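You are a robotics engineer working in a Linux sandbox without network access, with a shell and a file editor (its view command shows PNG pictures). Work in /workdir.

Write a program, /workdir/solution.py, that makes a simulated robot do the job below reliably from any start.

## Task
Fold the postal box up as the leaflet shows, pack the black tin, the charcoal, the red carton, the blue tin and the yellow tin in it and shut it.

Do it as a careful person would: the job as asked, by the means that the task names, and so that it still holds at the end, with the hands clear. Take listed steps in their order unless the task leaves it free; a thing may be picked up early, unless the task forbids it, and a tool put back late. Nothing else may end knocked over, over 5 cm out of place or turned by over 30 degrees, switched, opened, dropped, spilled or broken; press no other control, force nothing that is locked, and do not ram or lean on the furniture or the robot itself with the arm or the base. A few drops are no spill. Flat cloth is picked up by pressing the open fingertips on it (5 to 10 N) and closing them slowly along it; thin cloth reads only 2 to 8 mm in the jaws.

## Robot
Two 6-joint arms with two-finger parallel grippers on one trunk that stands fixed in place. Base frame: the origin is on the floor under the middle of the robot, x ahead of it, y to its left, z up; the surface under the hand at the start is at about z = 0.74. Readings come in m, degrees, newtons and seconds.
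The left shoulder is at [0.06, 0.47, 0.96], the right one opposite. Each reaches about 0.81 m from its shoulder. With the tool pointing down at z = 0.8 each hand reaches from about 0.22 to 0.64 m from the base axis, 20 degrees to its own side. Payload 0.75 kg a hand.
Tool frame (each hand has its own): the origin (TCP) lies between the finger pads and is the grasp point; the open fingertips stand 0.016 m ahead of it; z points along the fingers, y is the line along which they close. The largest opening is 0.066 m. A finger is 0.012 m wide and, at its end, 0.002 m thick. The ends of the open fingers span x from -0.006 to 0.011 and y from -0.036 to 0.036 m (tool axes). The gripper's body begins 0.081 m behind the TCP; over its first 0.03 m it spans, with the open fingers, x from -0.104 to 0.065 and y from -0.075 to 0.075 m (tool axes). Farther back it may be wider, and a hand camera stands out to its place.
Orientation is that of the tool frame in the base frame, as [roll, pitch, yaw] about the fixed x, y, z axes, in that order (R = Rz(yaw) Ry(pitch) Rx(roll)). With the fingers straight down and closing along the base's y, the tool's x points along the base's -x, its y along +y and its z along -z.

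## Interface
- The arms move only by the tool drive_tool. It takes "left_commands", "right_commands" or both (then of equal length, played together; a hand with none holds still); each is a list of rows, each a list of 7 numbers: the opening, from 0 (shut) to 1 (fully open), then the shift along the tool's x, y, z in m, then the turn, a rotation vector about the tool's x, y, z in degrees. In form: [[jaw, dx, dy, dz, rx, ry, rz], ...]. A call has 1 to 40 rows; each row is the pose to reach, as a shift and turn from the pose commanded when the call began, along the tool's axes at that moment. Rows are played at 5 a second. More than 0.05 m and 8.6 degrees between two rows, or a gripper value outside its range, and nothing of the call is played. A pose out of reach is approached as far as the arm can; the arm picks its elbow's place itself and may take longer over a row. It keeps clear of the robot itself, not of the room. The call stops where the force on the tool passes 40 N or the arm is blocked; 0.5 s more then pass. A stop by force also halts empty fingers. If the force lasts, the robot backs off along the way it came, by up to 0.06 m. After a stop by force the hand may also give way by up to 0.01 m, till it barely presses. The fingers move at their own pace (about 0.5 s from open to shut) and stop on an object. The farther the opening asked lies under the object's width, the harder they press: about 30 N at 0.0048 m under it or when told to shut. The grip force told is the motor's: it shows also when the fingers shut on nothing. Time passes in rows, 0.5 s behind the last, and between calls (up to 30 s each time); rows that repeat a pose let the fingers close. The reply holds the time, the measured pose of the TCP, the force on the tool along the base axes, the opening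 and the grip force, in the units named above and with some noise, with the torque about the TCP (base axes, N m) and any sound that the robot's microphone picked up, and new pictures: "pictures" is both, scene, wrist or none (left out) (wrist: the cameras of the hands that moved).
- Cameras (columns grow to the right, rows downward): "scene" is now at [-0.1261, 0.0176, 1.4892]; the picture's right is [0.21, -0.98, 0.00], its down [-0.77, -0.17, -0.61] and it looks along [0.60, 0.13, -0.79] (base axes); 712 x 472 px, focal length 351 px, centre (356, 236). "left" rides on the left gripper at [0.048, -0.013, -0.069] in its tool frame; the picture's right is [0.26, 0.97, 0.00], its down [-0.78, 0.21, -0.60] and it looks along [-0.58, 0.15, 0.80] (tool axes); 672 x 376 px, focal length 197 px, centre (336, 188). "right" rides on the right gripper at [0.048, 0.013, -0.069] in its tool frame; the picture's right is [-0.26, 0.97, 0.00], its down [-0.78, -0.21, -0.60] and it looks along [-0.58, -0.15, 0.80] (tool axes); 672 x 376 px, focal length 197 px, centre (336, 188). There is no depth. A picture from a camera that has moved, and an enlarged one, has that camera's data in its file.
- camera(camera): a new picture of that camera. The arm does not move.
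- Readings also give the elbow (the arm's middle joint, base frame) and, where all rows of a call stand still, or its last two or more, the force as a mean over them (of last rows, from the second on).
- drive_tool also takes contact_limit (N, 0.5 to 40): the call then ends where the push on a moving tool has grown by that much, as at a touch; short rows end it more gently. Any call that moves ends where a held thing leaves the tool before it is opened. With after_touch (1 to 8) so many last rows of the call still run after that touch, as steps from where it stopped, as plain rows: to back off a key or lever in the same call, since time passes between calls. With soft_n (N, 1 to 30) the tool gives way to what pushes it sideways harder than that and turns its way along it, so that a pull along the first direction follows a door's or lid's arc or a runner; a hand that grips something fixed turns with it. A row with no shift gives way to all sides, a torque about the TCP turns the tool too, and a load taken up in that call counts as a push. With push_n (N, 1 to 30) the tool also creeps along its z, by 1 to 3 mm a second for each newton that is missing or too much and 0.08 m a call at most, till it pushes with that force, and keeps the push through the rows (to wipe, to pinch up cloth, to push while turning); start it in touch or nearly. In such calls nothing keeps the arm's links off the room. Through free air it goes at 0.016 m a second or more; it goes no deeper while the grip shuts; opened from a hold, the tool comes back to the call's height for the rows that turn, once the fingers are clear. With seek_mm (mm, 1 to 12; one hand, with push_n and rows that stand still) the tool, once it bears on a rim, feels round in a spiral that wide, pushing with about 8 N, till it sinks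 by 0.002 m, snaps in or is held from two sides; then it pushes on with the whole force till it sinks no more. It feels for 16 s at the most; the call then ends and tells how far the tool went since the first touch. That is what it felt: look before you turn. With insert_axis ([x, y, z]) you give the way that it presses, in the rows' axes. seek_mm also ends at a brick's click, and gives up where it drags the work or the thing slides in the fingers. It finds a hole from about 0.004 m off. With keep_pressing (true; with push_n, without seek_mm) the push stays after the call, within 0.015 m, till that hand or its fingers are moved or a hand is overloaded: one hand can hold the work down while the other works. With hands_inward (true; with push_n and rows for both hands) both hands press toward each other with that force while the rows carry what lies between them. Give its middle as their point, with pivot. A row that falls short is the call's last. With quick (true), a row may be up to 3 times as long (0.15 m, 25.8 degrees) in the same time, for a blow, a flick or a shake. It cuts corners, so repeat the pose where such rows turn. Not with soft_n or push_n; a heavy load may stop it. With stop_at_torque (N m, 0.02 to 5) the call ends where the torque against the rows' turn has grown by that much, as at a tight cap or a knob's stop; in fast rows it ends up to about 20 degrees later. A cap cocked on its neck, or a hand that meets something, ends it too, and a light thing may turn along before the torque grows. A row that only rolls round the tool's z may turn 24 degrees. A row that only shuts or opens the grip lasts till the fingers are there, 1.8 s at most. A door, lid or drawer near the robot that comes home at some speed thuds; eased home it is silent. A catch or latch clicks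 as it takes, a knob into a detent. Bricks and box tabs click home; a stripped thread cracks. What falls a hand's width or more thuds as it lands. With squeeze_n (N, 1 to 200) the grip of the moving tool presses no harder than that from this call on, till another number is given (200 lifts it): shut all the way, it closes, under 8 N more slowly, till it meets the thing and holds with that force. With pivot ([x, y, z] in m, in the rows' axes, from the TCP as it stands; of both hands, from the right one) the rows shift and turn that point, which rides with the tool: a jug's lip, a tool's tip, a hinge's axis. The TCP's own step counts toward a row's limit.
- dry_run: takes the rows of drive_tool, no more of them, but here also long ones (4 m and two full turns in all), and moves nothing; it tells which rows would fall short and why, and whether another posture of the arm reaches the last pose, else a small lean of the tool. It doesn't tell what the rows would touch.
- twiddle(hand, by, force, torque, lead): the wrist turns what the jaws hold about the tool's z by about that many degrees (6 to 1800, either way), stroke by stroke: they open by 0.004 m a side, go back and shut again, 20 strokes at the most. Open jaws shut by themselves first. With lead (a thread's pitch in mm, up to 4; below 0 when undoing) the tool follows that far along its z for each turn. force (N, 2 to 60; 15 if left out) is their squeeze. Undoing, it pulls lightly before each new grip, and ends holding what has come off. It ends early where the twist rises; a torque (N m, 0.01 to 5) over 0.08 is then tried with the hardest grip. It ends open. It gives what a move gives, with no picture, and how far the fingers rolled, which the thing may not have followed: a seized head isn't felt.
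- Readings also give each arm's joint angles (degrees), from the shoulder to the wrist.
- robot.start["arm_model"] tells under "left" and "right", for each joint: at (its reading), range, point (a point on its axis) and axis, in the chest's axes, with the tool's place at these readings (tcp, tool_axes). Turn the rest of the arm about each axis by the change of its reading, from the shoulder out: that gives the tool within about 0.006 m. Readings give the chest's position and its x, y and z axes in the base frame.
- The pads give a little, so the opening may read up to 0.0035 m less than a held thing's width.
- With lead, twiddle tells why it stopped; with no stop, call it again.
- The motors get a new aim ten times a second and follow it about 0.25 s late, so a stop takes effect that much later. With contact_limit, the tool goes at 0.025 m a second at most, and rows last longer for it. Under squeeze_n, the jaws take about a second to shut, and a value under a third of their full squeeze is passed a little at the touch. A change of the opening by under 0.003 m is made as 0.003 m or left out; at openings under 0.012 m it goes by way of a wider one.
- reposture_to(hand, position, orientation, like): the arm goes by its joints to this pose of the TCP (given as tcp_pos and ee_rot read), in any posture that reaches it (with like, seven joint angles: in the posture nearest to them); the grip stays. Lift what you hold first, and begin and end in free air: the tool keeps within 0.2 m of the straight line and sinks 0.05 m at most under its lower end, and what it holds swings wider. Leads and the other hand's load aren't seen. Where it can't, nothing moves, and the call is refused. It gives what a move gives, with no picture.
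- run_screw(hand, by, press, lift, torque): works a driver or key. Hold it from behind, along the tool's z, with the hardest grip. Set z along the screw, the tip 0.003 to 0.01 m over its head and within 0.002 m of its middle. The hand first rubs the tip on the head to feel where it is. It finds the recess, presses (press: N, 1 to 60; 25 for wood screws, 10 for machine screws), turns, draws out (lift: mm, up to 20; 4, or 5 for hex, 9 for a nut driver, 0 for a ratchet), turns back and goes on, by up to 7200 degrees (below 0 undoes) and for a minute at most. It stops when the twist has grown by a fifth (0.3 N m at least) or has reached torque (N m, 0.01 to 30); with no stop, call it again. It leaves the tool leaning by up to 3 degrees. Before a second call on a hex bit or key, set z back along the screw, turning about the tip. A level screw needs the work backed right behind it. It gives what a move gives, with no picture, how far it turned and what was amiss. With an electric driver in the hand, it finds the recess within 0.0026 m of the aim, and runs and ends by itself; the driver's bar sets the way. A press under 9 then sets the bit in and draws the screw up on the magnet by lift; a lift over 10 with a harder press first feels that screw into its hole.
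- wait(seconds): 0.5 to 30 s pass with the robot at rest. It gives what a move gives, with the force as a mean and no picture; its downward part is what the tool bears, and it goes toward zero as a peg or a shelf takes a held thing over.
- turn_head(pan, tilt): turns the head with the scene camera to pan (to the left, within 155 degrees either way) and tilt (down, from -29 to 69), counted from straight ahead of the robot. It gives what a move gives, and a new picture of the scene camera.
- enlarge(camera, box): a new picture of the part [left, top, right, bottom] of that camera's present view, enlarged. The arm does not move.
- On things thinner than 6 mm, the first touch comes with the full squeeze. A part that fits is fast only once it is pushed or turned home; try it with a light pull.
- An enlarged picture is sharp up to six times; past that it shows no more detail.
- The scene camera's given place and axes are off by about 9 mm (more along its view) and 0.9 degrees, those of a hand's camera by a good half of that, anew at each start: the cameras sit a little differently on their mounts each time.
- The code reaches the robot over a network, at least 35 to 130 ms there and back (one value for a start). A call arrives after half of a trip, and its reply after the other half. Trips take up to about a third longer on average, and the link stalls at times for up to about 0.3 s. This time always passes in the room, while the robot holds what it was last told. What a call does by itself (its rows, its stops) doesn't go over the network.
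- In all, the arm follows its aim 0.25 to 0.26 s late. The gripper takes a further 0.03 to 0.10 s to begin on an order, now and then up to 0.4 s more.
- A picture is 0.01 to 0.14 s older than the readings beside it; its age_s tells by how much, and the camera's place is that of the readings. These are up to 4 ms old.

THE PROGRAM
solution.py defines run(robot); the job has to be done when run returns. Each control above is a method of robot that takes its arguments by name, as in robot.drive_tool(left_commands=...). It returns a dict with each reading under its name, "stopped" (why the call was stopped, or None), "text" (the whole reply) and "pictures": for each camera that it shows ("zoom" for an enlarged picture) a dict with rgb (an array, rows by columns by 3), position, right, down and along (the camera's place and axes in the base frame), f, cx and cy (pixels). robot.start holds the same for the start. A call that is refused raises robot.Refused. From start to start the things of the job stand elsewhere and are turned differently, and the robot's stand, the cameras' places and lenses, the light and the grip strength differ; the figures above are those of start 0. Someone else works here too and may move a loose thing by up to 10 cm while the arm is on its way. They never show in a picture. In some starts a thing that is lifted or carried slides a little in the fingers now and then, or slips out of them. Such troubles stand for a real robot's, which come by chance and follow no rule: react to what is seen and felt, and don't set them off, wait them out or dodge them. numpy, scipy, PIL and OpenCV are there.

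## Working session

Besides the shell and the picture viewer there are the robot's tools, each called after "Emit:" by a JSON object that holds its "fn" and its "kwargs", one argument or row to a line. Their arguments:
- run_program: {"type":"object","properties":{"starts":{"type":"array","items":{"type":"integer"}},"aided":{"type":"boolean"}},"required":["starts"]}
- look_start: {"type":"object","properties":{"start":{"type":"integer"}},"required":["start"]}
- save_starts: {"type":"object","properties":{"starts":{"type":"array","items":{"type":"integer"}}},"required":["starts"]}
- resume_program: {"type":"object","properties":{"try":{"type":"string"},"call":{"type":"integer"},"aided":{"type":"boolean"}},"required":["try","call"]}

Start 0 reads:
clock: 0.0
left_tcp_pos: [0.4138, 0.2782, 0.9727]
left_ee_rot: [179.8, -0.6, 179.9]
left_contact_force: [-0.1, -0.1, -0.7]
left_wrist_torque: [-0.02, -0.04, 0.01]
left_width: 0.0659
left_gripper_force: 0.0
left_joint angles: [28.4, 10.5, 0.0, 93.3, 0.1, 76.9, 28.3]
left_elbow: [0.16, 0.416, 1.244]
right_tcp_pos: [0.339, -0.099, 0.9835]
right_ee_rot: [-179.5, -0.5, -179.9]
right_contact_force: [0.4, 0.9, -0.2]
right_wrist_torque: [-0.01, 0.01, -0.01]
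right_width: 0.0659
right_gripper_force: 0.1
right_joint angles: [53.0, 22.2, 0.0, 73.9, 0.1, 84.6, 52.9]
right_elbow: [0.1609, -0.3351, 1.215]
chest position: [-0.0002, 0.0002, 0.96]
chest axes: [[1.0, 0.0, 0.0], [0.0, 1.0, 0.0], [0.0, 0.0, 1.0]]
head pan, tilt: [12.3, 52.1]
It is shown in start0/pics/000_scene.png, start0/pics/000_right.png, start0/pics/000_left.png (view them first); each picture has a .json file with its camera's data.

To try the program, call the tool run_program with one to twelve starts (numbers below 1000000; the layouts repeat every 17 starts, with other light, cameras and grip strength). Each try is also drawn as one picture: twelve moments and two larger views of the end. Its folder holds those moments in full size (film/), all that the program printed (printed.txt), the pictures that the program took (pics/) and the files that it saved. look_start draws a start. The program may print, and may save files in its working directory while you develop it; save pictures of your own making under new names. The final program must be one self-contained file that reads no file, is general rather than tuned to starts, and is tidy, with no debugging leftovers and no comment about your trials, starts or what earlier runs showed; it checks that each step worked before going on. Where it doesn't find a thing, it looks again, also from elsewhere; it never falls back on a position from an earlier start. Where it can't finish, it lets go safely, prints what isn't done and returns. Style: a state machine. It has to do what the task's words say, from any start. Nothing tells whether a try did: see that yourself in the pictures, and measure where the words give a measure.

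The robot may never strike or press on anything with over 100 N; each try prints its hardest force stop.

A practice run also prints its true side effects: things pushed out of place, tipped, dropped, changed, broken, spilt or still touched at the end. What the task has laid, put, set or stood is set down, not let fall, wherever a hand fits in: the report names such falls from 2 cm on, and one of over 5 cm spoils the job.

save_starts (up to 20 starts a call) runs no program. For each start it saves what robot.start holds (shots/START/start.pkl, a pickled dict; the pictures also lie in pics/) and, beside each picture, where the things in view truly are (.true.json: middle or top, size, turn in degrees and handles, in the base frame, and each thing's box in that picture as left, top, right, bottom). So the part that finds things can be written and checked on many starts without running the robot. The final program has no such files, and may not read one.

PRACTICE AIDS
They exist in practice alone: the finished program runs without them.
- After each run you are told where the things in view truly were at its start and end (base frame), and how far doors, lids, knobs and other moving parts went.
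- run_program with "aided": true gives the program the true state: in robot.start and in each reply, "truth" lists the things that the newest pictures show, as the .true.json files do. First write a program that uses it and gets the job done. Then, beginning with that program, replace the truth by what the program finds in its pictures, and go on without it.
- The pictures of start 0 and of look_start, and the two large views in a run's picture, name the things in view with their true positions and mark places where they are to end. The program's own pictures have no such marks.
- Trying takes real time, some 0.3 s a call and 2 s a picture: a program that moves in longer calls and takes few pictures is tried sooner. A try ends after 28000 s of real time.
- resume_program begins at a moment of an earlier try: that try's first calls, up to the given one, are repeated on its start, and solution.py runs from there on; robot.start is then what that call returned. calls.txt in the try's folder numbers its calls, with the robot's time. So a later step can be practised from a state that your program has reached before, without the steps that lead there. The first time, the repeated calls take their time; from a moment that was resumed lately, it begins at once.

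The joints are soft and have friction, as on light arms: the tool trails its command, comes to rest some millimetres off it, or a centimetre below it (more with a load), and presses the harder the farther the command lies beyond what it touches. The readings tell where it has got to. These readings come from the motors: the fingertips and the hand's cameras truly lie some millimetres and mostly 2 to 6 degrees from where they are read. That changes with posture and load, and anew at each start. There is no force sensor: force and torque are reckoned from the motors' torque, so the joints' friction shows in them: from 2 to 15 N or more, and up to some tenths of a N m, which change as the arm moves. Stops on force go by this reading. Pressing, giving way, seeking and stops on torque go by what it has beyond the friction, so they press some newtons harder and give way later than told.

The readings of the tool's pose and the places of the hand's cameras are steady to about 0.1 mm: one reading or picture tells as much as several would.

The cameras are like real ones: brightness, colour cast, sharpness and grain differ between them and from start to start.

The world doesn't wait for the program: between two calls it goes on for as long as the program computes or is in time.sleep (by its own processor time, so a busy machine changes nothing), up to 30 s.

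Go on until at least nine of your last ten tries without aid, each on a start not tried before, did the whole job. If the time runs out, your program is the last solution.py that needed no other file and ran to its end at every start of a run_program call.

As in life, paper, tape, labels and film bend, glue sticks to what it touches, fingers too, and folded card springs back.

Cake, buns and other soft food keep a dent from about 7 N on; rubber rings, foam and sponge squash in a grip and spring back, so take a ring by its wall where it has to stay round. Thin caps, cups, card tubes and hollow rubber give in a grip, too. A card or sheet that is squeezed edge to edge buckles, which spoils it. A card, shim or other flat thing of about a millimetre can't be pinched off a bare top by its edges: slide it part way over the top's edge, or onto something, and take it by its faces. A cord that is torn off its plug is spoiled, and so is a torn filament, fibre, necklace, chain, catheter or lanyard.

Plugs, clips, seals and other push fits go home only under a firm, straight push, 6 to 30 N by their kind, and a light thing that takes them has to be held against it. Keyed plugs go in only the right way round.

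```bash
cd /workdir; ls -laR . | head -100; nproc; free -g; python3 -c "import sys, numpy, scipy, cv2, PIL; print(sys.version, numpy.__version__, scipy.__version__, cv2.__version__, PIL.__version__)"
```

```text
.:
total 16
drwxr-xr-x  4 agent agent 4096 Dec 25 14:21 .
drwxr-xr-x 22 root  root  4096 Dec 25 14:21 ..
drwxr-xr-x  2 agent agent 4096 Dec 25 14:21 pics
drwxr-xr-x  3 agent agent 4096 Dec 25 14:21 start0

./pics:
total 8
drwxr-xr-x 2 agent agent 4096 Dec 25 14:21 .
drwxr-xr-x 4 agent agent 4096 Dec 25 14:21 ..

./start0:
total 12
drwxr-xr-x 3 agent agent 4096 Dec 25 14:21 .
drwxr-xr-x 4 agent agent 4096 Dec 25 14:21 ..
drwxr-xr-x 2 agent agent 4096 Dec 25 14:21 pics

./start0/pics:
total 1200
drwxr-xr-x 2 agent agent   4096 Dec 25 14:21 .
drwxr-xr-x 3 agent agent   4096 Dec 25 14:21 ..
-rw-r--r-- 1 agent agent    197 Jan  1  1970 000_left.json
-rw-r--r-- 1 agent agent 360391 Jan  1  1970 000_left.png
-rw-r--r-- 1 agent agent    200 Jan  1  1970 000_right.json
-rw-r--r-- 1 agent agent 352196 Jan  1  1970 000_right.png
-rw-r--r-- 1 agent agent    198 Jan  1  1970 000_scene.json
-rw-r--r-- 1 agent agent 494578 Jan  1  1970 000_scene.png
2
               total        used        free      shared  buff/cache   available
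Mem:               3           0           3           0           0           3
Swap:              0           0           0
3.13.15 (main, Aug  5 2026, 12:25:43) [GCC 15.3.0] 2.3.5 1.16.1 4.12.0 12.3.0
```

View /workdir/start0/pics/000_scene.png

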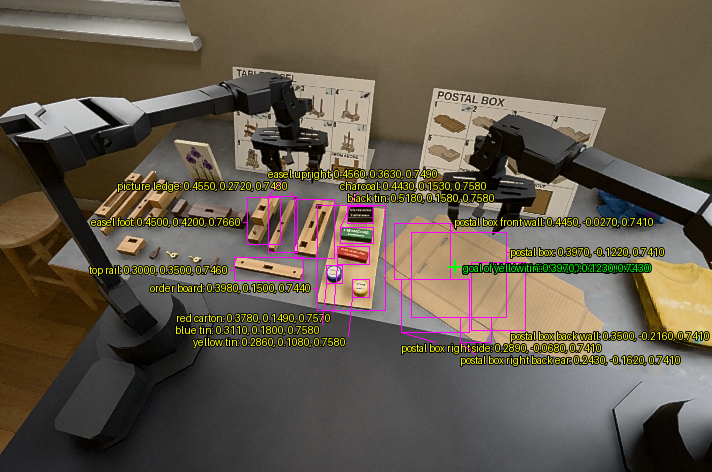

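View /workdir/start0/pics/000_right.png

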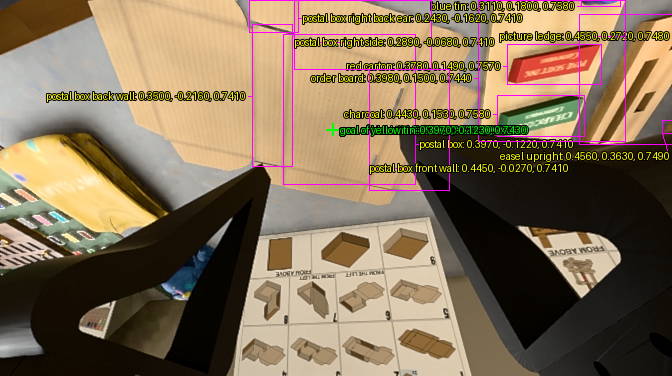

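View /workdir/start0/pics/000_left.png

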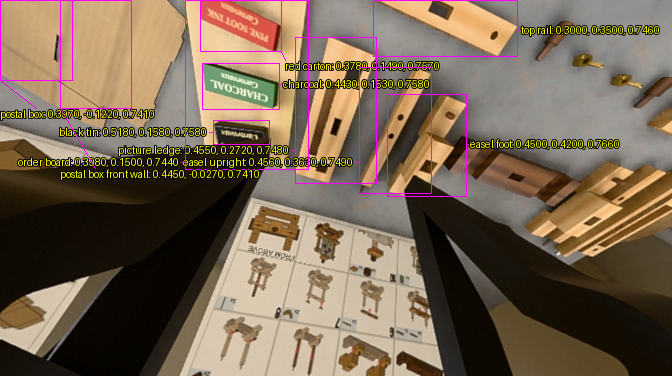

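Emit:
{"fn": "save_starts", "kwargs": {
  "starts": [0,1,2,3,4,5,6,7,8,9,10,11,12,13,14,15,16]
}}

```text
shots/0: start.pkl, pics/000_scene.true.json, pics/000_right.true.json, pics/000_left.true.json
shots/1: start.pkl, pics/000_scene.true.json, pics/000_right.true.json, pics/000_left.true.json
shots/2: start.pkl, pics/000_scene.true.json, pics/000_right.true.json, pics/000_left.true.json
shots/3: start.pkl, pics/000_scene.true.json, pics/000_right.true.json, pics/000_left.true.json
shots/4: start.pkl, pics/000_scene.true.json, pics/000_right.true.json, pics/000_left.true.json
shots/5: start.pkl, pics/000_scene.true.json, pics/000_right.true.json, pics/000_left.true.json
shots/6: start.pkl, pics/000_scene.true.json, pics/000_right.true.json, pics/000_left.true.json
shots/7: start.pkl, pics/000_scene.true.json, pics/000_right.true.json, pics/000_left.true.json
shots/8: start.pkl, pics/000_scene.true.json, pics/000_right.true.json, pics/000_left.true.json
shots/9: start.pkl, pics/000_scene.true.json, pics/000_right.true.json, pics/000_left.true.json
shots/10: start.pkl, pics/000_scene.true.json, pics/000_right.true.json, pics/000_left.true.json
shots/11: start.pkl, pics/000_scene.true.json, pics/000_right.true.json, pics/000_left.true.json
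shots/12: start.pkl, pics/000_scene.true.json, pics/000_right.true.json, pics/000_left.true.json
shots/13: start.pkl, pics/000_scene.true.json, pics/000_right.true.json, pics/000_left.true.json
shots/14: start.pkl, pics/000_scene.true.json, pics/000_right.true.json, pics/000_left.true.json
shots/15: start.pkl, pics/000_scene.true.json, pics/000_right.true.json, pics/000_left.true.json
shots/16: start.pkl, pics/000_scene.true.json, pics/000_right.true.json, pics/000_left.true.json
```

```bash
cd /workdir; cat start0/pics/*.json; ls -R shots | head -30
```

```text
{"position": [0.3664, 0.2656, 1.0424], "right": [-0.2558, 0.9667, 0.0058], "down": [0.7826, 0.2035, 0.5882], "along": [0.5675, 0.1551, -0.8087], "f": 196.8, "cx": 336.0, "cy": 188.0, "age_s": 0.03}{"position": [0.2922, -0.0864, 1.0543], "right": [0.254, 0.9672, -0.0124], "down": [0.7817, -0.1977, 0.5915], "along": [0.5695, -0.1599, -0.8062], "f": 196.8, "cx": 336.0, "cy": 188.0, "age_s": 0.017}{"position": [-0.1261, 0.0176, 1.4892], "right": [0.213, -0.9771, 0.0], "down": [-0.7714, -0.1681, -0.6138], "along": [0.5997, 0.1307, -0.7895], "f": 350.9, "cx": 356.0, "cy": 236.0, "age_s": 0.022}shots:
0
1
10
11
12
13
14
15
16
2
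3
4
5
6
7
8
9

shots/0:
pics
start.pkl

shots/0/pics:
000_left.json
000_left.png
000_left.true.json
000_right.json
000_right.png
000_right.true.json
```

```bash
cd /workdir; cat shots/0/pics/000_scene.true.json; echo; python3 -c "
import pickle
d=pickle.load(open('shots/0/start.pkl','rb'))
for k,v in d.items():
    if k=='pictures':
        for c,p in v.items(): print(c,{a:(b.shape if a=='rgb' else b) for a,b in p.items()})
    else: print(k,':',v)
"
```

```text
{"time_s": 0.0, "things": [{"name": "postal box", "centre": [0.397, -0.122, 0.741], "size": [0.193, 0.163, 0.003], "yaw": 153.0, "tilt": 0, "foot_top_z": [0.74, 0.743], "box": [411, 232, 506, 317]}, {"name": "black tin", "centre": [0.518, 0.158, 0.758], "size": [0.072, 0.046, 0.02], "yaw": -79.0, "tilt": 0, "foot_top_z": [0.748, 0.768], "box": [347, 206, 373, 223]}, {"name": "postal box inside", "top": [0.397, -0.123, 0.743], "size": [0.166, 0.126], "yaw": 153.0}, {"name": "charcoal", "centre": [0.443, 0.153, 0.758], "size": [0.085, 0.03, 0.02], "yaw": -87.0, "tilt": 0, "foot_top_z": [0.748, 0.768], "box": [340, 227, 373, 243]}, {"name": "red carton", "centre": [0.378, 0.149, 0.757], "size": [0.078, 0.026, 0.018], "yaw": -93.0, "tilt": 0, "foot_top_z": [0.748, 0.766], "box": [337, 246, 369, 264]}, {"name": "blue tin", "centre": [0.311, 0.18, 0.758], "size": [0.04, 0.04, 0.021], "yaw": -86.0, "tilt": 0, "foot_top_z": [0.748, 0.769], "box": [326, 265, 342, 283]}, {"name": "yellow tin", "centre": [0.286, 0.108, 0.758], "size": [0.04, 0.04, 0.021], "yaw": -86.0, "tilt": 0, "foot_top_z": [0.748, 0.769], "box": [352, 279, 369, 297]}, {"name": "picture ledge", "centre": [0.455, 0.272, 0.748], "size": [0.19, 0.058, 0.016], "yaw": 0.0, "tilt": 0, "foot_top_z": [0.74, 0.756], "box": [294, 199, 334, 258]}, {"name": "easel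 upright", "centre": [0.456, 0.363, 0.749], "size": [0.018, 0.018, 0.201], "yaw": -90.0, "tilt": 90, "foot_top_z": [0.74, 0.758], "box": [268, 196, 297, 252]}, {"name": "postal box right side", "centre": [0.289, -0.068, 0.741], "moves": "turns", "axis": [0.45, 0.89, 0.0], "pivot": [0.311, -0.079, 0.741], "now": 0.0, "shut_open": [90.0, 0.0], "box": [401, 279, 469, 332]}, {"name": "easel foot", "centre": [0.45, 0.42, 0.766], "size": [0.03, 0.16, 0.052], "yaw": -90.0, "tilt": 0, "foot_top_z": [0.74, 0.792], "box": [247, 197, 280, 244]}, {"name": "order board", "centre": [0.398, 0.15, 0.744], "size": [0.13, 0.32, 0.008], "yaw": -86.0, "tilt": 0, "foot_top_z": [0.74, 0.748], "box": [317, 205, 385, 310]}, {"name": "top rail", "centre": [0.3, 0.35, 0.746], "size": [0.176, 0.029, 0.012], "yaw": -90.0, "tilt": 0, "foot_top_z": [0.74, 0.752], "box": [234, 257, 303, 280]}, {"name": "postal box back wall", "centre": [0.35, -0.216, 0.741], "moves": "turns", "axis": [-0.89, 0.45, 0.0], "pivot": [0.361, -0.195, 0.741], "now": -0.0, "shut_open": [90.0, 0.0], "box": [471, 262, 525, 330]}, {"name": "postal box right back ear", "centre": [0.243, -0.162, 0.741], "handles": [[0.237, -0.182, 0.741]], "moves": "turns", "axis": [-0.89, 0.45, 0.0], "pivot": [0.254, -0.137, 0.741], "now": 0.0, "shut_open": [90.0, 0.0], "box": [460, 317, 491, 342]}, {"name": "postal box front wall", "centre": [0.445, -0.027, 0.741], "moves": "turns", "axis": [0.89, -0.45, 0.0], "pivot": [0.434, -0.049, 0.741], "now": -0.0, "shut_open": [90.0, 0.0], "box": [394, 223, 450, 279]}]}
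stopped : None
text : clock: 0.0
left_tcp_pos: [0.4138, 0.2782, 0.9727]
left_ee_rot: [179.8, -0.6, 179.9]
left_contact_force: [-0.1, -0.1, -0.7]
left_wrist_torque: [-0.02, -0.04, 0.01]
left_width: 0.0659
left_gripper_force: 0.0
left_joint angles: [28.4, 10.5, 0.0, 93.3, 0.1, 76.9, 28.3]
left_elbow: [0.16, 0.416, 1.244]
right_tcp_pos: [0.339, -0.099, 0.9835]
right_ee_rot: [-179.5, -0.5, -179.9]
right_contact_force: [0.4, 0.9, -0.2]
right_wrist_torque: [-0.01, 0.01, -0.01]
right_width: 0.0659
right_gripper_force: 0.1
right_joint angles: [53.0, 22.2, 0.0, 73.9, 0.1, 84.6, 52.9]
right_elbow: [0.1609, -0.3351, 1.215]
chest position: [-0.0002, 0.0002, 0.96]
chest axes: [[1.0, 0.0, 0.0], [0.0, 1.0, 0.0], [0.0, 0.0, 1.0]]
head pan, tilt: [12.3, 52.1]
clock : 0.0
left_tcp_pos : [0.4138, 0.2782, 0.9727]
left_ee_rot : [179.8, -0.6, 179.9]
left_contact_force : [-0.1, -0.1, -0.7]
left_wrist_torque : [-0.02, -0.04, 0.01]
left_width : 0.0659
left_gripper_force : 0.0
left_joint angles : [28.4, 10.5, 0.0, 93.3, 0.1, 76.9, 28.3]
left_elbow : [0.16, 0.416, 1.244]
right_tcp_pos : [0.339, -0.099, 0.9835]
right_ee_rot : [-179.5, -0.5, -179.9]
right_contact_force : [0.4, 0.9, -0.2]
right_wrist_torque : [-0.01, 0.01, -0.01]
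right_width : 0.0659
right_gripper_force : 0.1
right_joint angles : [53.0, 22.2, 0.0, 73.9, 0.1, 84.6, 52.9]
right_elbow : [0.1609, -0.3351, 1.215]
chest position : [-0.0002, 0.0002, 0.96]
chest axes : [[1.0, 0.0, 0.0], [0.0, 1.0, 0.0], [0.0, 0.0, 1.0]]
head pan, tilt : [12.3, 52.1]
scene {'position': array([-0.1261,  0.0176,  1.4892]), 'right': array([ 0.213 , -0.9771,  0.    ]), 'down': array([-0.7714, -0.1681, -0.6138]), 'along': array([ 0.5997,  0.1307, -0.7895]), 'f': 350.9, 'cx': 356.0, 'cy': 236.0, 'age_s': 0.022, 'rgb': (472, 712, 3)}
right {'position': array([ 0.2922, -0.0864,  1.0543]), 'right': array([ 0.254 ,  0.9672, -0.0124]), 'down': array([ 0.7817, -0.1977,  0.5915]), 'along': array([ 0.5695, -0.1599, -0.8062]), 'f': 196.8, 'cx': 336.0, 'cy': 188.0, 'age_s': 0.017, 'rgb': (376, 672, 3)}
left {'position': array([0.3664, 0.2656, 1.0424]), 'right': array([-0.2558,  0.9667,  0.0058]), 'down': array([0.7826, 0.2035, 0.5882]), 'along': array([ 0.5675,  0.1551, -0.8087]), 'f': 196.8, 'cx': 336.0, 'cy': 188.0, 'age_s': 0.03, 'rgb': (376, 672, 3)}
arm_model : {'left': {'at': [28.39, 10.5, 0.0, 93.3, 0.11, 76.91, 28.26], 'range': [[-175.0, 175.0], [-104.0, 70.0], [0.0, 0.0], [2.0, 178.0], [-175.0, 175.0], [-105.0, 126.0], [-175.0, 175.0]], 'point': [[0.06, 0.47, -0.048], [0.06, 0.47, 0.0], [0.06, 0.47, 0.0], [0.1596, 0.4162, 0.2841], [0.3305, 0.3238, 0.2364], [0.4159, 0.2776, 0.2126], [0.4147, 0.278, 0.1078]], 'axis': [[0.0, 0.0, -1.0], [0.4755, 0.8797, 0.0], [0.0, 0.0, 0.0], [0.4755, 0.8797, 0.0], [-0.8543, 0.4618, 0.2385], [0.4751, 0.8799, -0.0019], [0.0117, -0.0042, 0.9999]], 'slides': [False, False, False, False, False, False, False], 'tcp': [0.4136, 0.2784, 0.0128], 'tool_axes': [[-0.9999, 0.0011, 0.011], [0.0011, 1.0, 0.0042], [-0.011, 0.0042, -0.9999]]}, 'right':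 {'at': [52.99, 22.2, 0.0, 73.9, 0.13, 84.64, 52.86], 'range': [[-175.0, 175.0], [-104.0, 70.0], [0.0, 0.0], [2.0, 178.0], [-175.0, 175.0], [-105.0, 126.0], [-175.0, 175.0]], 'point': [[0.06, -0.47, -0.0481], [0.06, -0.47, 0.0], [0.06, -0.47, 0.0], [0.1614, -0.3354, 0.2553], [0.2811, -0.1766, 0.234], [0.341, -0.0972, 0.2234], [0.34, -0.0982, 0.1186]], 'axis': [[0.0, 0.0, 1.0], [-0.7986, 0.6019, 0.0], [0.0, 0.0, 0.0], [-0.7986, 0.6019, 0.0], [0.5985, 0.7941, -0.1063], [-0.7984, 0.6021, 0.0022], [-0.0096, -0.009, -0.9999]], 'slides': [False, False, False, False, False, False, False], 'tcp': [0.3391, -0.099, 0.0236], 'tool_axes': [[-1.0, -0.0013, 0.0088], [-0.0014, 1.0, -0.009], [-0.0088, -0.009, -0.9999]]}}
```

```bash
cd /workdir; python3 -c "
from PIL import Image
for k in range(3):
    ims=[Image.open(f'shots/{i}/pics/000_scene.png') for i in range(k*6,min(17,k*6+6))]
    W=Image.new('RGB',(712*2,472*3))
    for i,m in enumerate(ims): W.paste(m,((i%2)*712,(i//2)*472))
    W.save(f'/tmp/m{k}.png')
"
```

```text
(no output)
```

View /tmp/m0.png

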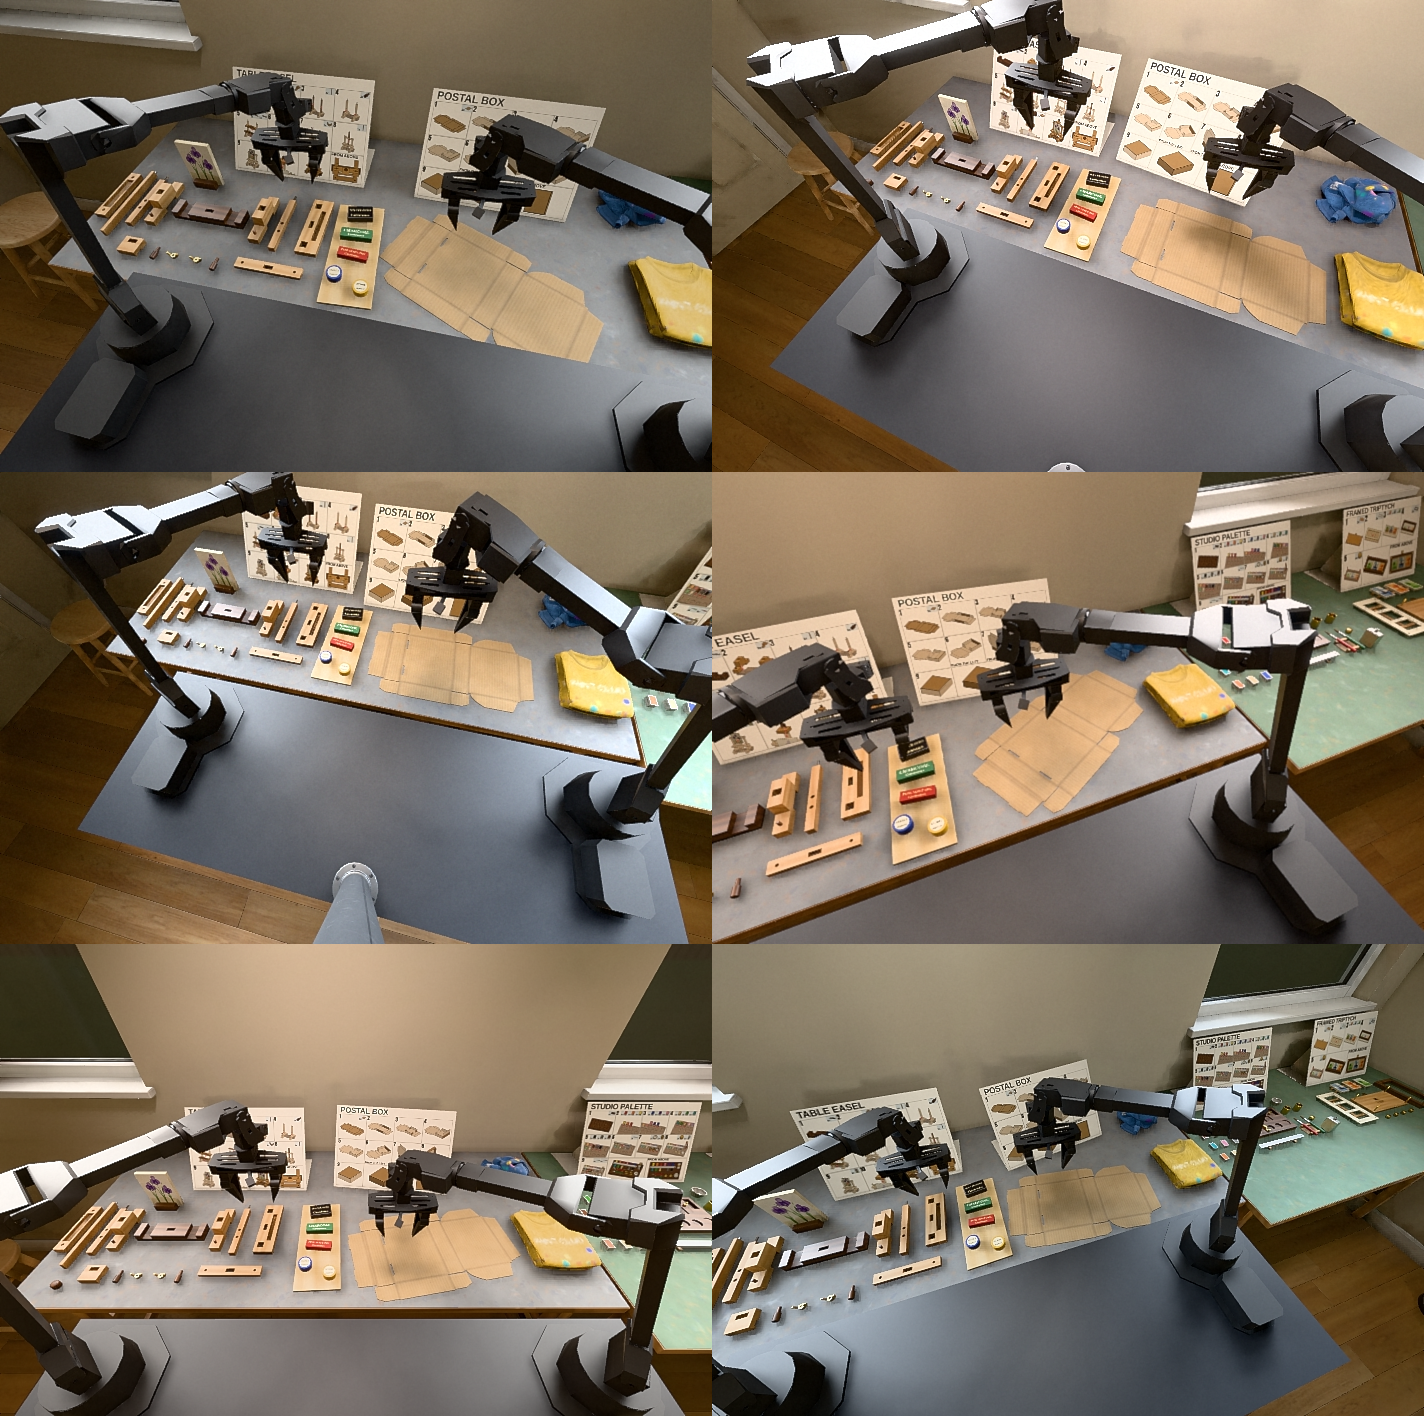

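```bash
cd /workdir; python3 -c "
import json
for i in range(17):
    seen={}
    for c in ['scene','left','right']:
        for t in json.load(open(f'shots/{i}/pics/000_{c}.true.json'))['things']:
            seen[t['name']]=t
    print('---',i)
    for n in ['postal box','order board','black tin','charcoal','red carton','blue tin','yellow tin']:
        t=seen.get(n)
        if t: print('  ',n,t['centre'],t['size'],t['yaw'])
    print('  ',[n for n in seen if n not in ['postal box','order board','black tin','charcoal','red carton','blue tin','yellow tin']])
" | head -80
```

```text
--- 0
   postal box [0.397, -0.122, 0.741] [0.193, 0.163, 0.003] 153.0
   order board [0.398, 0.15, 0.744] [0.13, 0.32, 0.008] -86.0
   black tin [0.518, 0.158, 0.758] [0.072, 0.046, 0.02] -79.0
   charcoal [0.443, 0.153, 0.758] [0.085, 0.03, 0.02] -87.0
   red carton [0.378, 0.149, 0.757] [0.078, 0.026, 0.018] -93.0
   blue tin [0.311, 0.18, 0.758] [0.04, 0.04, 0.021] -86.0
   yellow tin [0.286, 0.108, 0.758] [0.04, 0.04, 0.021] -86.0
   ['postal box inside', 'picture ledge', 'easel upright', 'postal box right side', 'easel foot', 'top rail', 'postal box back wall', 'postal box right back ear', 'postal box front wall']
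--- 1
   postal box [0.39, -0.136, 0.741] [0.193, 0.163, 0.003] 177.0
   black tin [0.525, 0.188, 0.758] [0.072, 0.046, 0.02] -83.0
   charcoal [0.45, 0.187, 0.758] [0.085, 0.03, 0.02] -90.0
   red carton [0.385, 0.186, 0.757] [0.078, 0.026, 0.018] -97.0
   blue tin [0.32, 0.222, 0.758] [0.04, 0.04, 0.021] -90.0
   yellow tin [0.29, 0.152, 0.758] [0.04, 0.04, 0.021] -90.0
   ['postal box inside', 'postal box front wall', 'postal box left side', 'postal box back wall', 'postal box wall top', 'postal box right side', 'postal box left front ear', 'postal box inner wall', 'postal box left back ear', 'postal box right front ear']
--- 2
   postal box [0.443, -0.089, 0.741] [0.193, 0.163, 0.003] -180.0
   order board [0.456, 0.198, 0.744] [0.13, 0.32, 0.008] -91.0
   black tin [0.576, 0.196, 0.758] [0.072, 0.046, 0.02] -84.0
   charcoal [0.501, 0.197, 0.758] [0.085, 0.03, 0.02] -91.0
   red carton [0.436, 0.198, 0.757] [0.078, 0.026, 0.018] -98.0
   blue tin [0.371, 0.235, 0.758] [0.04, 0.04, 0.021] -91.0
   yellow tin [0.34, 0.165, 0.758] [0.04, 0.04, 0.021] -91.0
   ['postal box inside', 'picture ledge', 'top rail', 'easel upright', 'easel foot', 'postal box right side', 'postal box right front ear', 'postal box inner wall', 'postal box right back ear']
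--- 3
   postal box [0.441, -0.193, 0.742] [0.193, 0.163, 0.003] -150.0
   order board [0.426, 0.135, 0.744] [0.13, 0.32, 0.008] -91.0
   black tin [0.546, 0.134, 0.758] [0.072, 0.046, 0.02] -84.0
   charcoal [0.471, 0.135, 0.758] [0.085, 0.03, 0.02] -91.0
   red carton [0.406, 0.135, 0.757] [0.078, 0.026, 0.018] -98.0
   blue tin [0.342, 0.172, 0.758] [0.04, 0.04, 0.021] -91.0
   yellow tin [0.311, 0.103, 0.758] [0.04, 0.04, 0.021] -91.0
   ['postal box inside', 'postal box right front ear', 'postal box front wall', 'postal box wall top', 'postal box inner wall', 'postal box right side', 'postal box left front ear', 'top rail', 'picture ledge']
--- 4
   postal box [0.424, -0.18, 0.741] [0.193, 0.163, 0.003] -170.0
   black tin [0.571, 0.11, 0.758] [0.072, 0.046, 0.02] -80.0
   charcoal [0.496, 0.107, 0.758] [0.085, 0.03, 0.02] -88.0
   red carton [0.431, 0.104, 0.757] [0.078, 0.026, 0.018] -94.0
   blue tin [0.365, 0.137, 0.758] [0.04, 0.04, 0.021] -87.0
   yellow tin [0.338, 0.065, 0.758] [0.04, 0.04, 0.021] -87.0
   ['postal box inside', 'postal box right front ear', 'postal box front wall', 'postal box wall top', 'postal box right side', 'postal box inner wall', 'postal box right back ear', 'postal box left front ear', 'postal box back wall', 'postal box left side']
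--- 5
   postal box [0.385, -0.185, 0.741] [0.193, 0.163, 0.003] 172.0
   order board [0.41, 0.083, 0.744] [0.13, 0.32, 0.008] -88.0
   black tin [0.53, 0.088, 0.758] [0.072, 0.046, 0.02] -81.0
   charcoal [0.455, 0.085, 0.758] [0.085, 0.03, 0.02] -88.0
   red carton [0.39, 0.083, 0.757] [0.078, 0.026, 0.018] -95.0
   blue tin [0.324, 0.116, 0.758] [0.04, 0.04, 0.021] -88.0
   yellow tin [0.296, 0.045, 0.758] [0.04, 0.04, 0.021] -88.0
   ['postal box inside', 'picture ledge', 'postal box right side', 'easel upright', 'postal box right front ear', 'top rail', 'postal box front wall', 'postal box wall top', 'postal box inner wall']
--- 6
   postal box [0.453, -0.114, 0.741] [0.193, 0.163, 0.003] -178.0
   order board [0.424, 0.146, 0.744] [0.13, 0.32, 0.008] -89.0
   black tin [0.544, 0.149, 0.758] [0.072, 0.046, 0.02] -82.0
   charcoal [0.469, 0.147, 0.758] [0.085, 0.03, 0.02] -89.0
   red carton [0.404, 0.146, 0.757] [0.078, 0.026, 0.018] -96.0
   blue tin [0.338, 0.181, 0.758] [0.04, 0.04, 0.021] -89.0
   yellow tin [0.309, 0.11, 0.758] [0.04, 0.04, 0.021] -89.0
   ['postal box inside', 'postal box right side', 'postal box right back ear', 'postal box right front ear', 'postal box back wall', 'postal box front wall', 'postal box wall top', 'postal box right lid wing', 'postal box inner wall']
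--- 7
   postal box [0.452, -0.181, 0.741] [0.193, 0.163, 0.003] 162.0
   order board [0.43, 0.133, 0.744] [0.13, 0.32, 0.008] -85.0
   black tin [0.55, 0.144, 0.758] [0.072, 0.046, 0.02] -78.0
   charcoal [0.475, 0.137, 0.758] [0.085, 0.03, 0.02] -86.0
   red carton [0.411, 0.132, 0.757] [0.078, 0.026, 0.018] -92.0
   blue tin [0.343, 0.162, 0.758] [0.04, 0.04, 0.021] -85.0
   yellow tin [0.319, 0.09, 0.758] [0.04, 0.04, 0.021] -85.0
   ['postal box inside', 'postal box right side', 'postal box right front ear', 'postal box right back ear', 'postal box front wall', 'postal box wall top', 'postal box inner wall', 'postal box back wall', 'postal box right lid wing']
--- 8
   postal box [0.499, -0.282, 0.741] [0.193, 0.163, 0.003] -158.0
   black tin [0.599, 0.057, 0.758] [0.072, 0.046, 0.02] -83.0
   charcoal [0.524, 0.057, 0.758] [0.085, 0.03, 0.02] -91.0
   red carton [0.459, 0.058, 0.757] [0.078, 0.026, 0.018] -97.0
   blue tin [0.394, 0.094, 0.758] [0.04, 0.04, 0.021] -90.0
   yellow tin [0.364, 0.024, 0.758] [0.04, 0.04, 0.021] -90.0
   ['postal box inside', 'postal box right front ear', 'postal box wall top', 'postal box front wall', 'postal box inner wall', 'postal box right side', 'mast knob', 'picture clamp', 'ledge peg', 'postal box left front ear']
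--- 9
   postal box [0.359, -0.235, 0.741] [0.193, 0.163, 0.003] 161.0Exception ignored on flushing sys.stdout:
BrokenPipeError: [Errno 32] Broken pipe
```

```bash
cd /workdir; python3 -c "
import json,pickle
for i in range(17):
    seen={}
    for c in ['scene','left','right']:
        for t in json.load(open(f'shots/{i}/pics/000_{c}.true.json'))['things']:
            seen[t['name']]=t
    d=pickle.load(open(f'shots/{i}/start.pkl','rb'))
    s=d['pictures']['scene']
    print(i,seen['postal box']['centre'],seen['postal box']['yaw'],[seen[n]['centre'][:2] for n in ['black tin','yellow tin'] if n in seen], d['head pan, tilt'], s['position'], s['f'], d['pictures']['left']['f'],d['pictures']['right']['f'], d['chest position'],d['left_tcp_pos'],d['right_tcp_pos'])
"
cat > solution.py <<'EOF'
import numpy as np
def run(robot):
    r = robot.reposture_to(hand="right", position=[0.30,-0.55,1.05], orientation=[180,0,180])
    print(r["text"])
    r = robot.reposture_to(hand="left", position=[0.30,0.55,1.05], orientation=[180,0,180])
    r = robot.turn_head(pan=-8, tilt=45)
    print(r["text"])
    p = r["pictures"]["scene"]
    def px(P):
        d=np.array(P)-p["position"]; z=d@p["along"]
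        return p["cx"]+p["f"]*(d@p["right"])/z, p["cy"]+p["f"]*(d@p["down"])/z
    u,v=px([0.70,-0.17,0.86])
    print(u,v)
    for du,dv in [(-45,-30),(45,-30),(-45,30),(45,30)]:
        r=robot.enlarge(camera="scene", box=[int(u+du-59),int(v+dv-39),int(u+du+59),int(v+dv+39)])
    print(r["text"], {k:(v.shape if k=='rgb' else v) for k,v in r["pictures"]["zoom"].items()})
    u,v=px([0.35,-0.2,0.74])
    r=robot.enlarge(camera="scene", box=[int(u-135),int(v-90),int(u+135),int(v+90)])
EOF
```

```text
0 [0.397, -0.122, 0.741] 153.0 [[0.518, 0.158], [0.286, 0.108]] [12.3, 52.1] [-0.1261  0.0176  1.4892] 350.9 196.8 196.8 [-0.0002, 0.0002, 0.96] [0.4138, 0.2782, 0.9727] [0.339, -0.099, 0.9835]
1 [0.39, -0.136, 0.741] 177.0 [[0.525, 0.188], [0.29, 0.152]] [21.2, 56.6] [-0.1349  0.028   1.4829] 302.2 196.8 196.8 [0.0, 0.0001, 0.96] [0.3346, 0.2519, 1.0707] [0.3991, -0.1241, 0.973]
2 [0.443, -0.089, 0.741] -180.0 [[0.576, 0.196], [0.34, 0.165]] [12.5, 61.9] [-0.1382  0.0153  1.4762] 278.2 196.8 196.8 [0.0001, -0.0, 0.96] [0.4167, 0.2878, 1.0096] [0.2854, -0.051, 1.0577]
3 [0.441, -0.193, 0.742] -150.0 [[0.546, 0.134], [0.311, 0.103]] [-20.8, 46.7] [-0.1241 -0.0315  1.4973] 363.3 196.8 196.8 [0.0002, 0.0, 0.96] [0.3294, 0.1291, 1.0015] [0.3285, -0.1313, 1.0039]
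4 [0.424, -0.18, 0.741] -170.0 [[0.571, 0.11], [0.338, 0.065]] [-0.2, 42.2] [-1.1410e-01 -4.0000e-04  1.5044e+00] 293.2 196.8 196.8 [0.0, -0.0, 0.96] [0.3619, 0.2094, 1.0407] [0.3367, -0.1091, 0.948]
5 [0.385, -0.185, 0.741] 172.0 [[0.53, 0.088], [0.296, 0.045]] [-19.0, 50.3] [-0.1267 -0.0276  1.4919] 274.3 196.8 196.8 [0.0, -0.0001, 0.9599] [0.3862, 0.1597, 0.9684] [0.3287, -0.1312, 1.0025]
6 [0.453, -0.114, 0.741] -178.0 [[0.544, 0.149], [0.309, 0.11]] [3.8, 52.5] [-0.1249  0.0055  1.4886] 321.2 196.8 196.8 [-0.0, 0.0001, 0.9601] [0.3122, 0.1673, 1.0502] [0.3288, -0.1309, 1.0159]
7 [0.452, -0.181, 0.741] 162.0 [[0.55, 0.144], [0.319, 0.09]] [6.9, 55.9] [-0.1292  0.0094  1.484 ] 338.5 196.8 196.8 [0.0, 0.0001, 0.9599] [0.3319, 0.123, 1.0451] [0.3359, -0.1111, 1.0088]
8 [0.499, -0.282, 0.741] -158.0 [[0.599, 0.057], [0.364, 0.024]] [-17.6, 57.6] [-0.1344 -0.023   1.4816] 354.3 196.8 196.8 [0.0002, 0.0002, 0.96] [0.3594, 0.6763, 1.0485] [0.3696, -0.1951, 0.9999]
9 [0.359, -0.235, 0.741] 161.0 [[0.529, 0.053], [0.298, -0.001]] [-1.2, 43.7] [-0.1154 -0.0019  1.5021] 276.9 196.8 196.8 [-0.0, 0.0, 0.9602] [0.2839, 0.0587, 1.075] [0.3583, -0.2798, 1.01]
10 [0.38, -0.167, 0.741] -176.0 [[0.521, 0.119], [0.284, 0.121]] [-16.2, 49.5] [-0.1247 -0.0239  1.4931] 351.4 196.8 196.8 [-0.0001, 0.0001, 0.9601] [0.2674, 0.1131, 1.0784] [0.3277, -0.1335, 0.9991]
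11 [0.351, -0.198, 0.741] 154.0 [[0.517, 0.104], [0.283, 0.062]] [-5.3, 55.0] [-0.1279 -0.0073  1.4851] 294.9 196.8 196.8 [0.0001, -0.0001, 0.9599] [0.341, 0.0954, 1.0302] [0.273, -0.0966, 1.0655]
12 [0.404, -0.151, 0.741] 178.0 [[0.574, 0.159], [0.345, 0.095]] [-21.9, 50.7] [-0.1286 -0.0316  1.4913] 315.7 196.8 196.8 [0.0, 0.0001, 0.9599] [0.3804, 0.1732, 0.9939] [0.343, -0.0863, 0.978]
13 [0.405, -0.183, 0.741] -156.0 [[0.552, 0.141], [0.318, 0.103]] [-12.9, 59.9] [-0.1357 -0.0164  1.4786] 341.3 196.8 196.8 [0.0001, -0.0, 0.9599] [0.3578, 0.2177, 1.0688] [0.3269, -0.1345, 0.989]
14 [0.42, -0.142, 0.741] -168.0 [[0.544, 0.13], [0.308, 0.104]] [11.6, 62.9] [-0.1393  0.0138  1.4749] 284.1 196.8 196.8 [-0.0001, -0.0001, 0.9601] [0.4404, 0.2836, 1.0023] [0.3425, -0.0901, 1.0227]
15 [0.428, -0.114, 0.741] 179.0 [[0.551, 0.138], [0.315, 0.112]] [20.8, 46.2] [-0.1237  0.0318  1.4981] 301.2 196.8 196.8 [-0.0001, 0.0001, 0.96] [0.3755, 0.1849, 0.9939] [0.3343, -0.117, 0.9858]
16 [0.405, -0.167, 0.741] -158.0 [[0.552, 0.134], [0.315, 0.124]] [0.7, 59.3] [-1.3300e-01  9.0000e-04  1.4794e+00] 347.7 196.8 196.8 [0.0001, 0.0, 0.9599] [0.3554, 0.2215, 1.0353] [0.3266, -0.1363, 0.9905]
```

Emit:
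{"fn": "run_program", "kwargs": {
  "starts": [0]
}}

```text
start 0: the program ran to its end; ended at 6 s after 8 calls; force stops 0; side effects: none; picture: runs/002_start0/film.png
truly, at the start (base frame, m): postal box middle [0.397, -0.122, 0.741], turned 153.0 degrees; black tin middle [0.518, 0.158, 0.758], turned -79.0 degrees; postal box inside top [0.397, -0.123, 0.743], turned 153.0 degrees; charcoal middle [0.443, 0.153, 0.758], turned -87.0 degrees; red carton middle [0.378, 0.149, 0.757], turned -93.0 degrees; blue tin middle [0.311, 0.18, 0.758], turned -86.0 degrees; yellow tin middle [0.286, 0.108, 0.758], turned -86.0 degrees; picture ledge middle [0.455, 0.272, 0.748], turned 0.0 degrees; easel upright middle [0.456, 0.363, 0.749], turned -90.0 degrees; postal box right side middle [0.289, -0.068, 0.741], turned to 0.0 degrees (shut 90.0, open 0.0); easel foot middle [0.45, 0.42, 0.766], turned -90.0 degrees; order board middle [0.398, 0.15, 0.744], turned -86.0 degrees; top rail middle [0.3, 0.35, 0.746], turned -90.0 degrees; postal box back wall middle [0.35, -0.216, 0.741], turned to -0.0 degrees (shut 90.0, open 0.0); postal box right back ear middle [0.243, -0.162, 0.741], turned to 0.0 degrees (shut 90.0, open 0.0); postal box front wall middle [0.445, -0.027, 0.741], turned to -0.0 degrees (shut 90.0, open 0.0)
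truly, at the end (base frame, m): postal box middle [0.397, -0.122, 0.741], turned 153.0 degrees; black tin middle [0.518, 0.158, 0.758], turned -79.0 degrees; postal box inside top [0.397, -0.123, 0.743], turned 153.0 degrees; charcoal middle [0.443, 0.153, 0.758], turned -87.0 degrees; red carton middle [0.378, 0.149, 0.757], turned -93.0 degrees; blue tin middle [0.311, 0.18, 0.758], turned -86.0 degrees; yellow tin middle [0.286, 0.108, 0.758], turned -86.0 degrees; wing nut middle [0.285, 0.542, 0.749], turned -90.0 degrees; folded yellow painting shirt middle [0.41, -0.625, 0.771], turned -89.0 degrees; wing nut middle [0.285, 0.608, 0.749], turned -90.0 degrees; ledge peg middle [0.284, 0.49, 0.747], turned -90.0 degrees; ledge peg middle [0.284, 0.66, 0.747], turned -90.0 degrees; weighted easel sole middle [0.435, 0.575, 0.754], turned -90.0 degrees; folded yellow painting shirt middle [0.42, -0.621, 0.75], turned -91.0 degrees; postal box lid flap middle [0.262, -0.392, 0.741], turned to 0.0 degrees (shut 90.0, open 0.0); easel foot middle [0.45, 0.42, 0.766], turned -90.0 degrees
truly, parts that move: postal box right side turns from 90 (shut) to 0 (open) degrees: 0 at the start, 0 to 0 on the way, 0 at the end; postal box back wall turns from 90 (shut) to 0 (open) degrees: -0 at the start, -0 to -0 on the way, -0 at the end; postal box right back ear turns from 90 (shut) to 0 (open) degrees: 0 at the start, 0 to 0 on the way, 0 at the end; postal box front wall turns from 90 (shut) to 0 (open) degrees: -0 at the start, -0 to -0 on the way, -0 at the end; postal box lid flap turns from 90 (shut) to 0 (open) degrees: 0 at the start, 0 to 0 on the way, 0 at the end
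clock: 2.2
left_tcp_pos: [0.4141, 0.2781, 0.9725]
left_ee_rot: [179.8, -0.5, 179.9]
left_contact_force: [4.5, -2.0, 1.9]
left_wrist_torque: [0.17, 0.19, -0.03]
left_width: 0.0659
left_gripper_force: 0.0
left_joint angles: [28.4, 10.5, 0.0, 93.4, 0.1, 76.7, 28.3]
left_elbow: [0.16, 0.416, 1.244]
right_tcp_pos: [0.3041, -0.5497, 1.0443]
right_ee_rot: [179.8, -1.1, -179.9]
right_contact_force: [8.3, -1.8, 2.5]
right_wrist_torque: [-0.01, -0.27, 0.0]
right_width: 0.0659
right_gripper_force: 0.1
right_joint angles: [-17.9, -18.5, 0.0, 112.2, -0.1, 87.4, -18.0]
right_elbow: [0.0229, -0.458, 1.2632]
chest position: [-0.0002, 0.0002, 0.96]
chest axes: [[1.0, -0.0001, 0.0], [0.0001, 1.0, 0.0], [0.0, 0.0, 1.0]]
head pan, tilt: [12.3, 52.1]
clock: 5.2
left_tcp_pos: [0.3027, 0.5504, 1.0449]
left_ee_rot: [-179.8, -0.9, -180.0]
left_contact_force: [8.0, 1.9, 1.8]
left_wrist_torque: [0.09, -0.24, 0.05]
left_width: 0.0659
left_gripper_force: 0.1
left_joint angles: [-18.2, -18.9, 0.0, 112.4, -0.1, 87.3, -18.3]
left_elbow: [0.0211, 0.457, 1.263]
right_tcp_pos: [0.303, -0.5501, 1.0441]
right_ee_rot: [179.8, -1.2, -180.0]
right_contact_force: [7.2, -1.5, 1.8]
right_wrist_torque: [0.0, -0.21, -0.03]
right_width: 0.0659
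right_gripper_force: 0.1
right_joint angles: [-18.1, -18.6, 0.0, 112.4, -0.2, 87.5, -18.2]
right_elbow: [0.0229, -0.458, 1.2632]
chest position: [-0.0002, 0.0002, 0.96]
chest axes: [[1.0, 0.0, 0.0], [0.0, 1.0, 0.0], [0.0, 0.0, 1.0]]
head pan, tilt: [-8.1, 45.0]
369.7275286164785 190.1544449871176
6.03 times; it has an f, cx and cy of its own {'position': array([-0.1176, -0.0128,  1.5   ]), 'right': array([-0.1408, -0.99  ,  0.    ]), 'down': array([-0.7004,  0.0996, -0.7068]), 'along': array([ 0.6998, -0.0995, -0.7074]), 'f': 2117.3, 'cx': 6.0, 'cy': 332.5, 'age_s': 0.047, 'rgb': (472, 712, 3)}
```

```bash
cd /workdir; ls -R runs/002_start0; cat runs/002_start0/calls.txt
```

```text
runs/002_start0:
calls.txt
film
film.png
pics
printed.txt
solution.py

runs/002_start0/film:
00_0s.png
01_0s.png
02_0s.png
03_5s.png
04_5s.png
05_5s.png
06_5s.png
07_5s.png
08_5s.png
09_6s.png
10_6s.png
11_6s.png

runs/002_start0/pics:
000_left.json
000_left.png
000_right.json
000_right.png
000_scene.json
000_scene.png
003_scene.json
003_scene.png
004_zoom.json
004_zoom.png
005_zoom.json
005_zoom.png
006_zoom.json
006_zoom.png
007_zoom.json
007_zoom.png
008_zoom.json
008_zoom.png
1 2.2 s reposture_to
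2 3.8 s reposture_to
3 5.2 s turn_head
4 5.2 s enlarge
5 5.3 s enlarge
6 5.4 s enlarge
7 5.4 s enlarge
8 5.5 s enlarge
```

View /workdir/runs/002_start0/film.png

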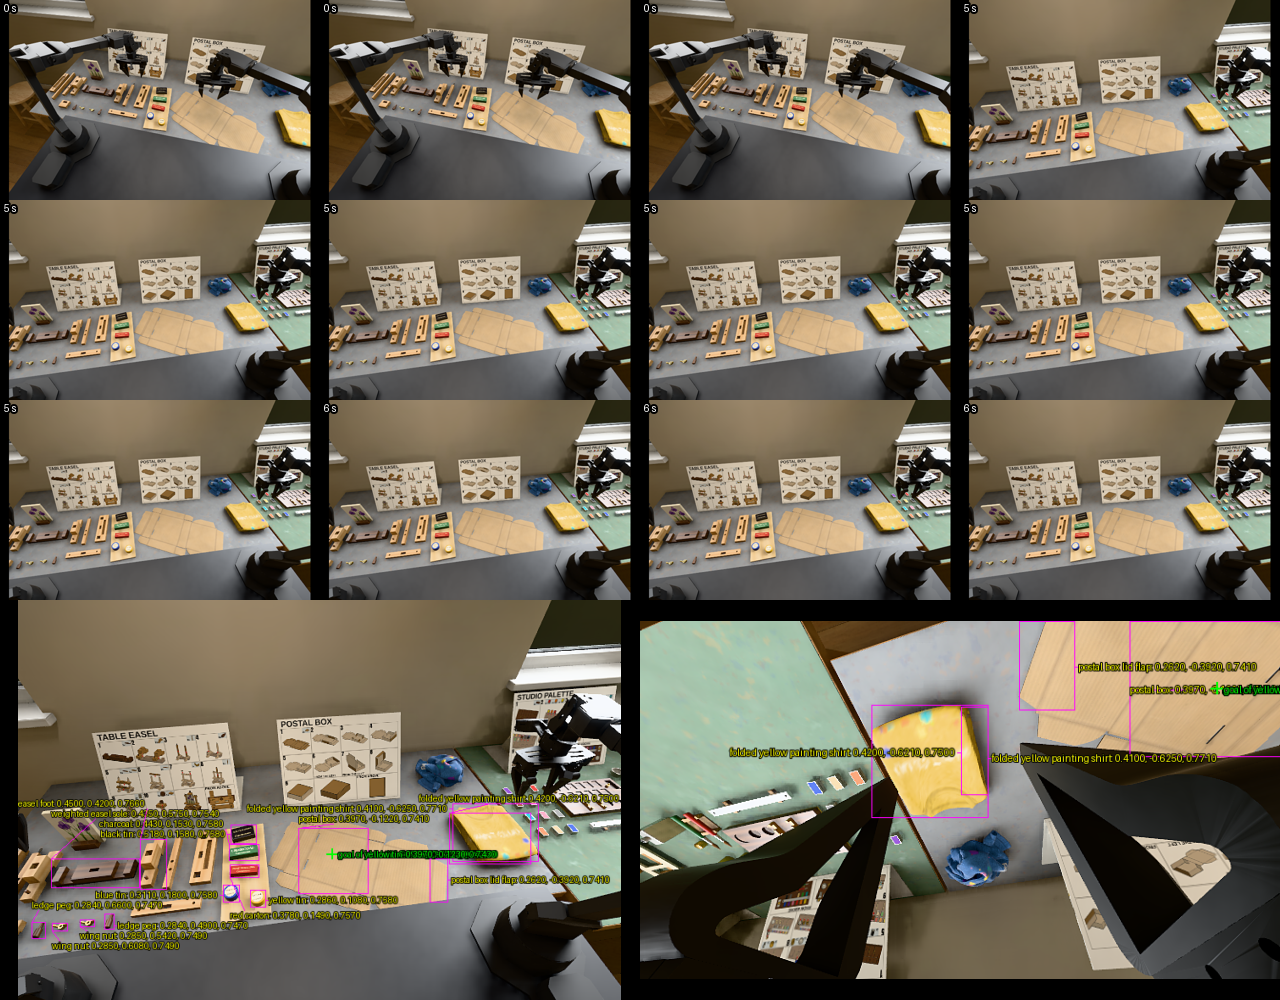

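```bash
cd /workdir; python3 -c "
from PIL import Image
W=Image.new('RGB',(712*2,472*2))
for i in range(4): W.paste(Image.open(f'runs/002_start0/pics/00{4+i}_zoom.png'),((i%2)*712,(i//2)*472))
W.save('/tmp/a.png')
"
```

```text
(no output)
```

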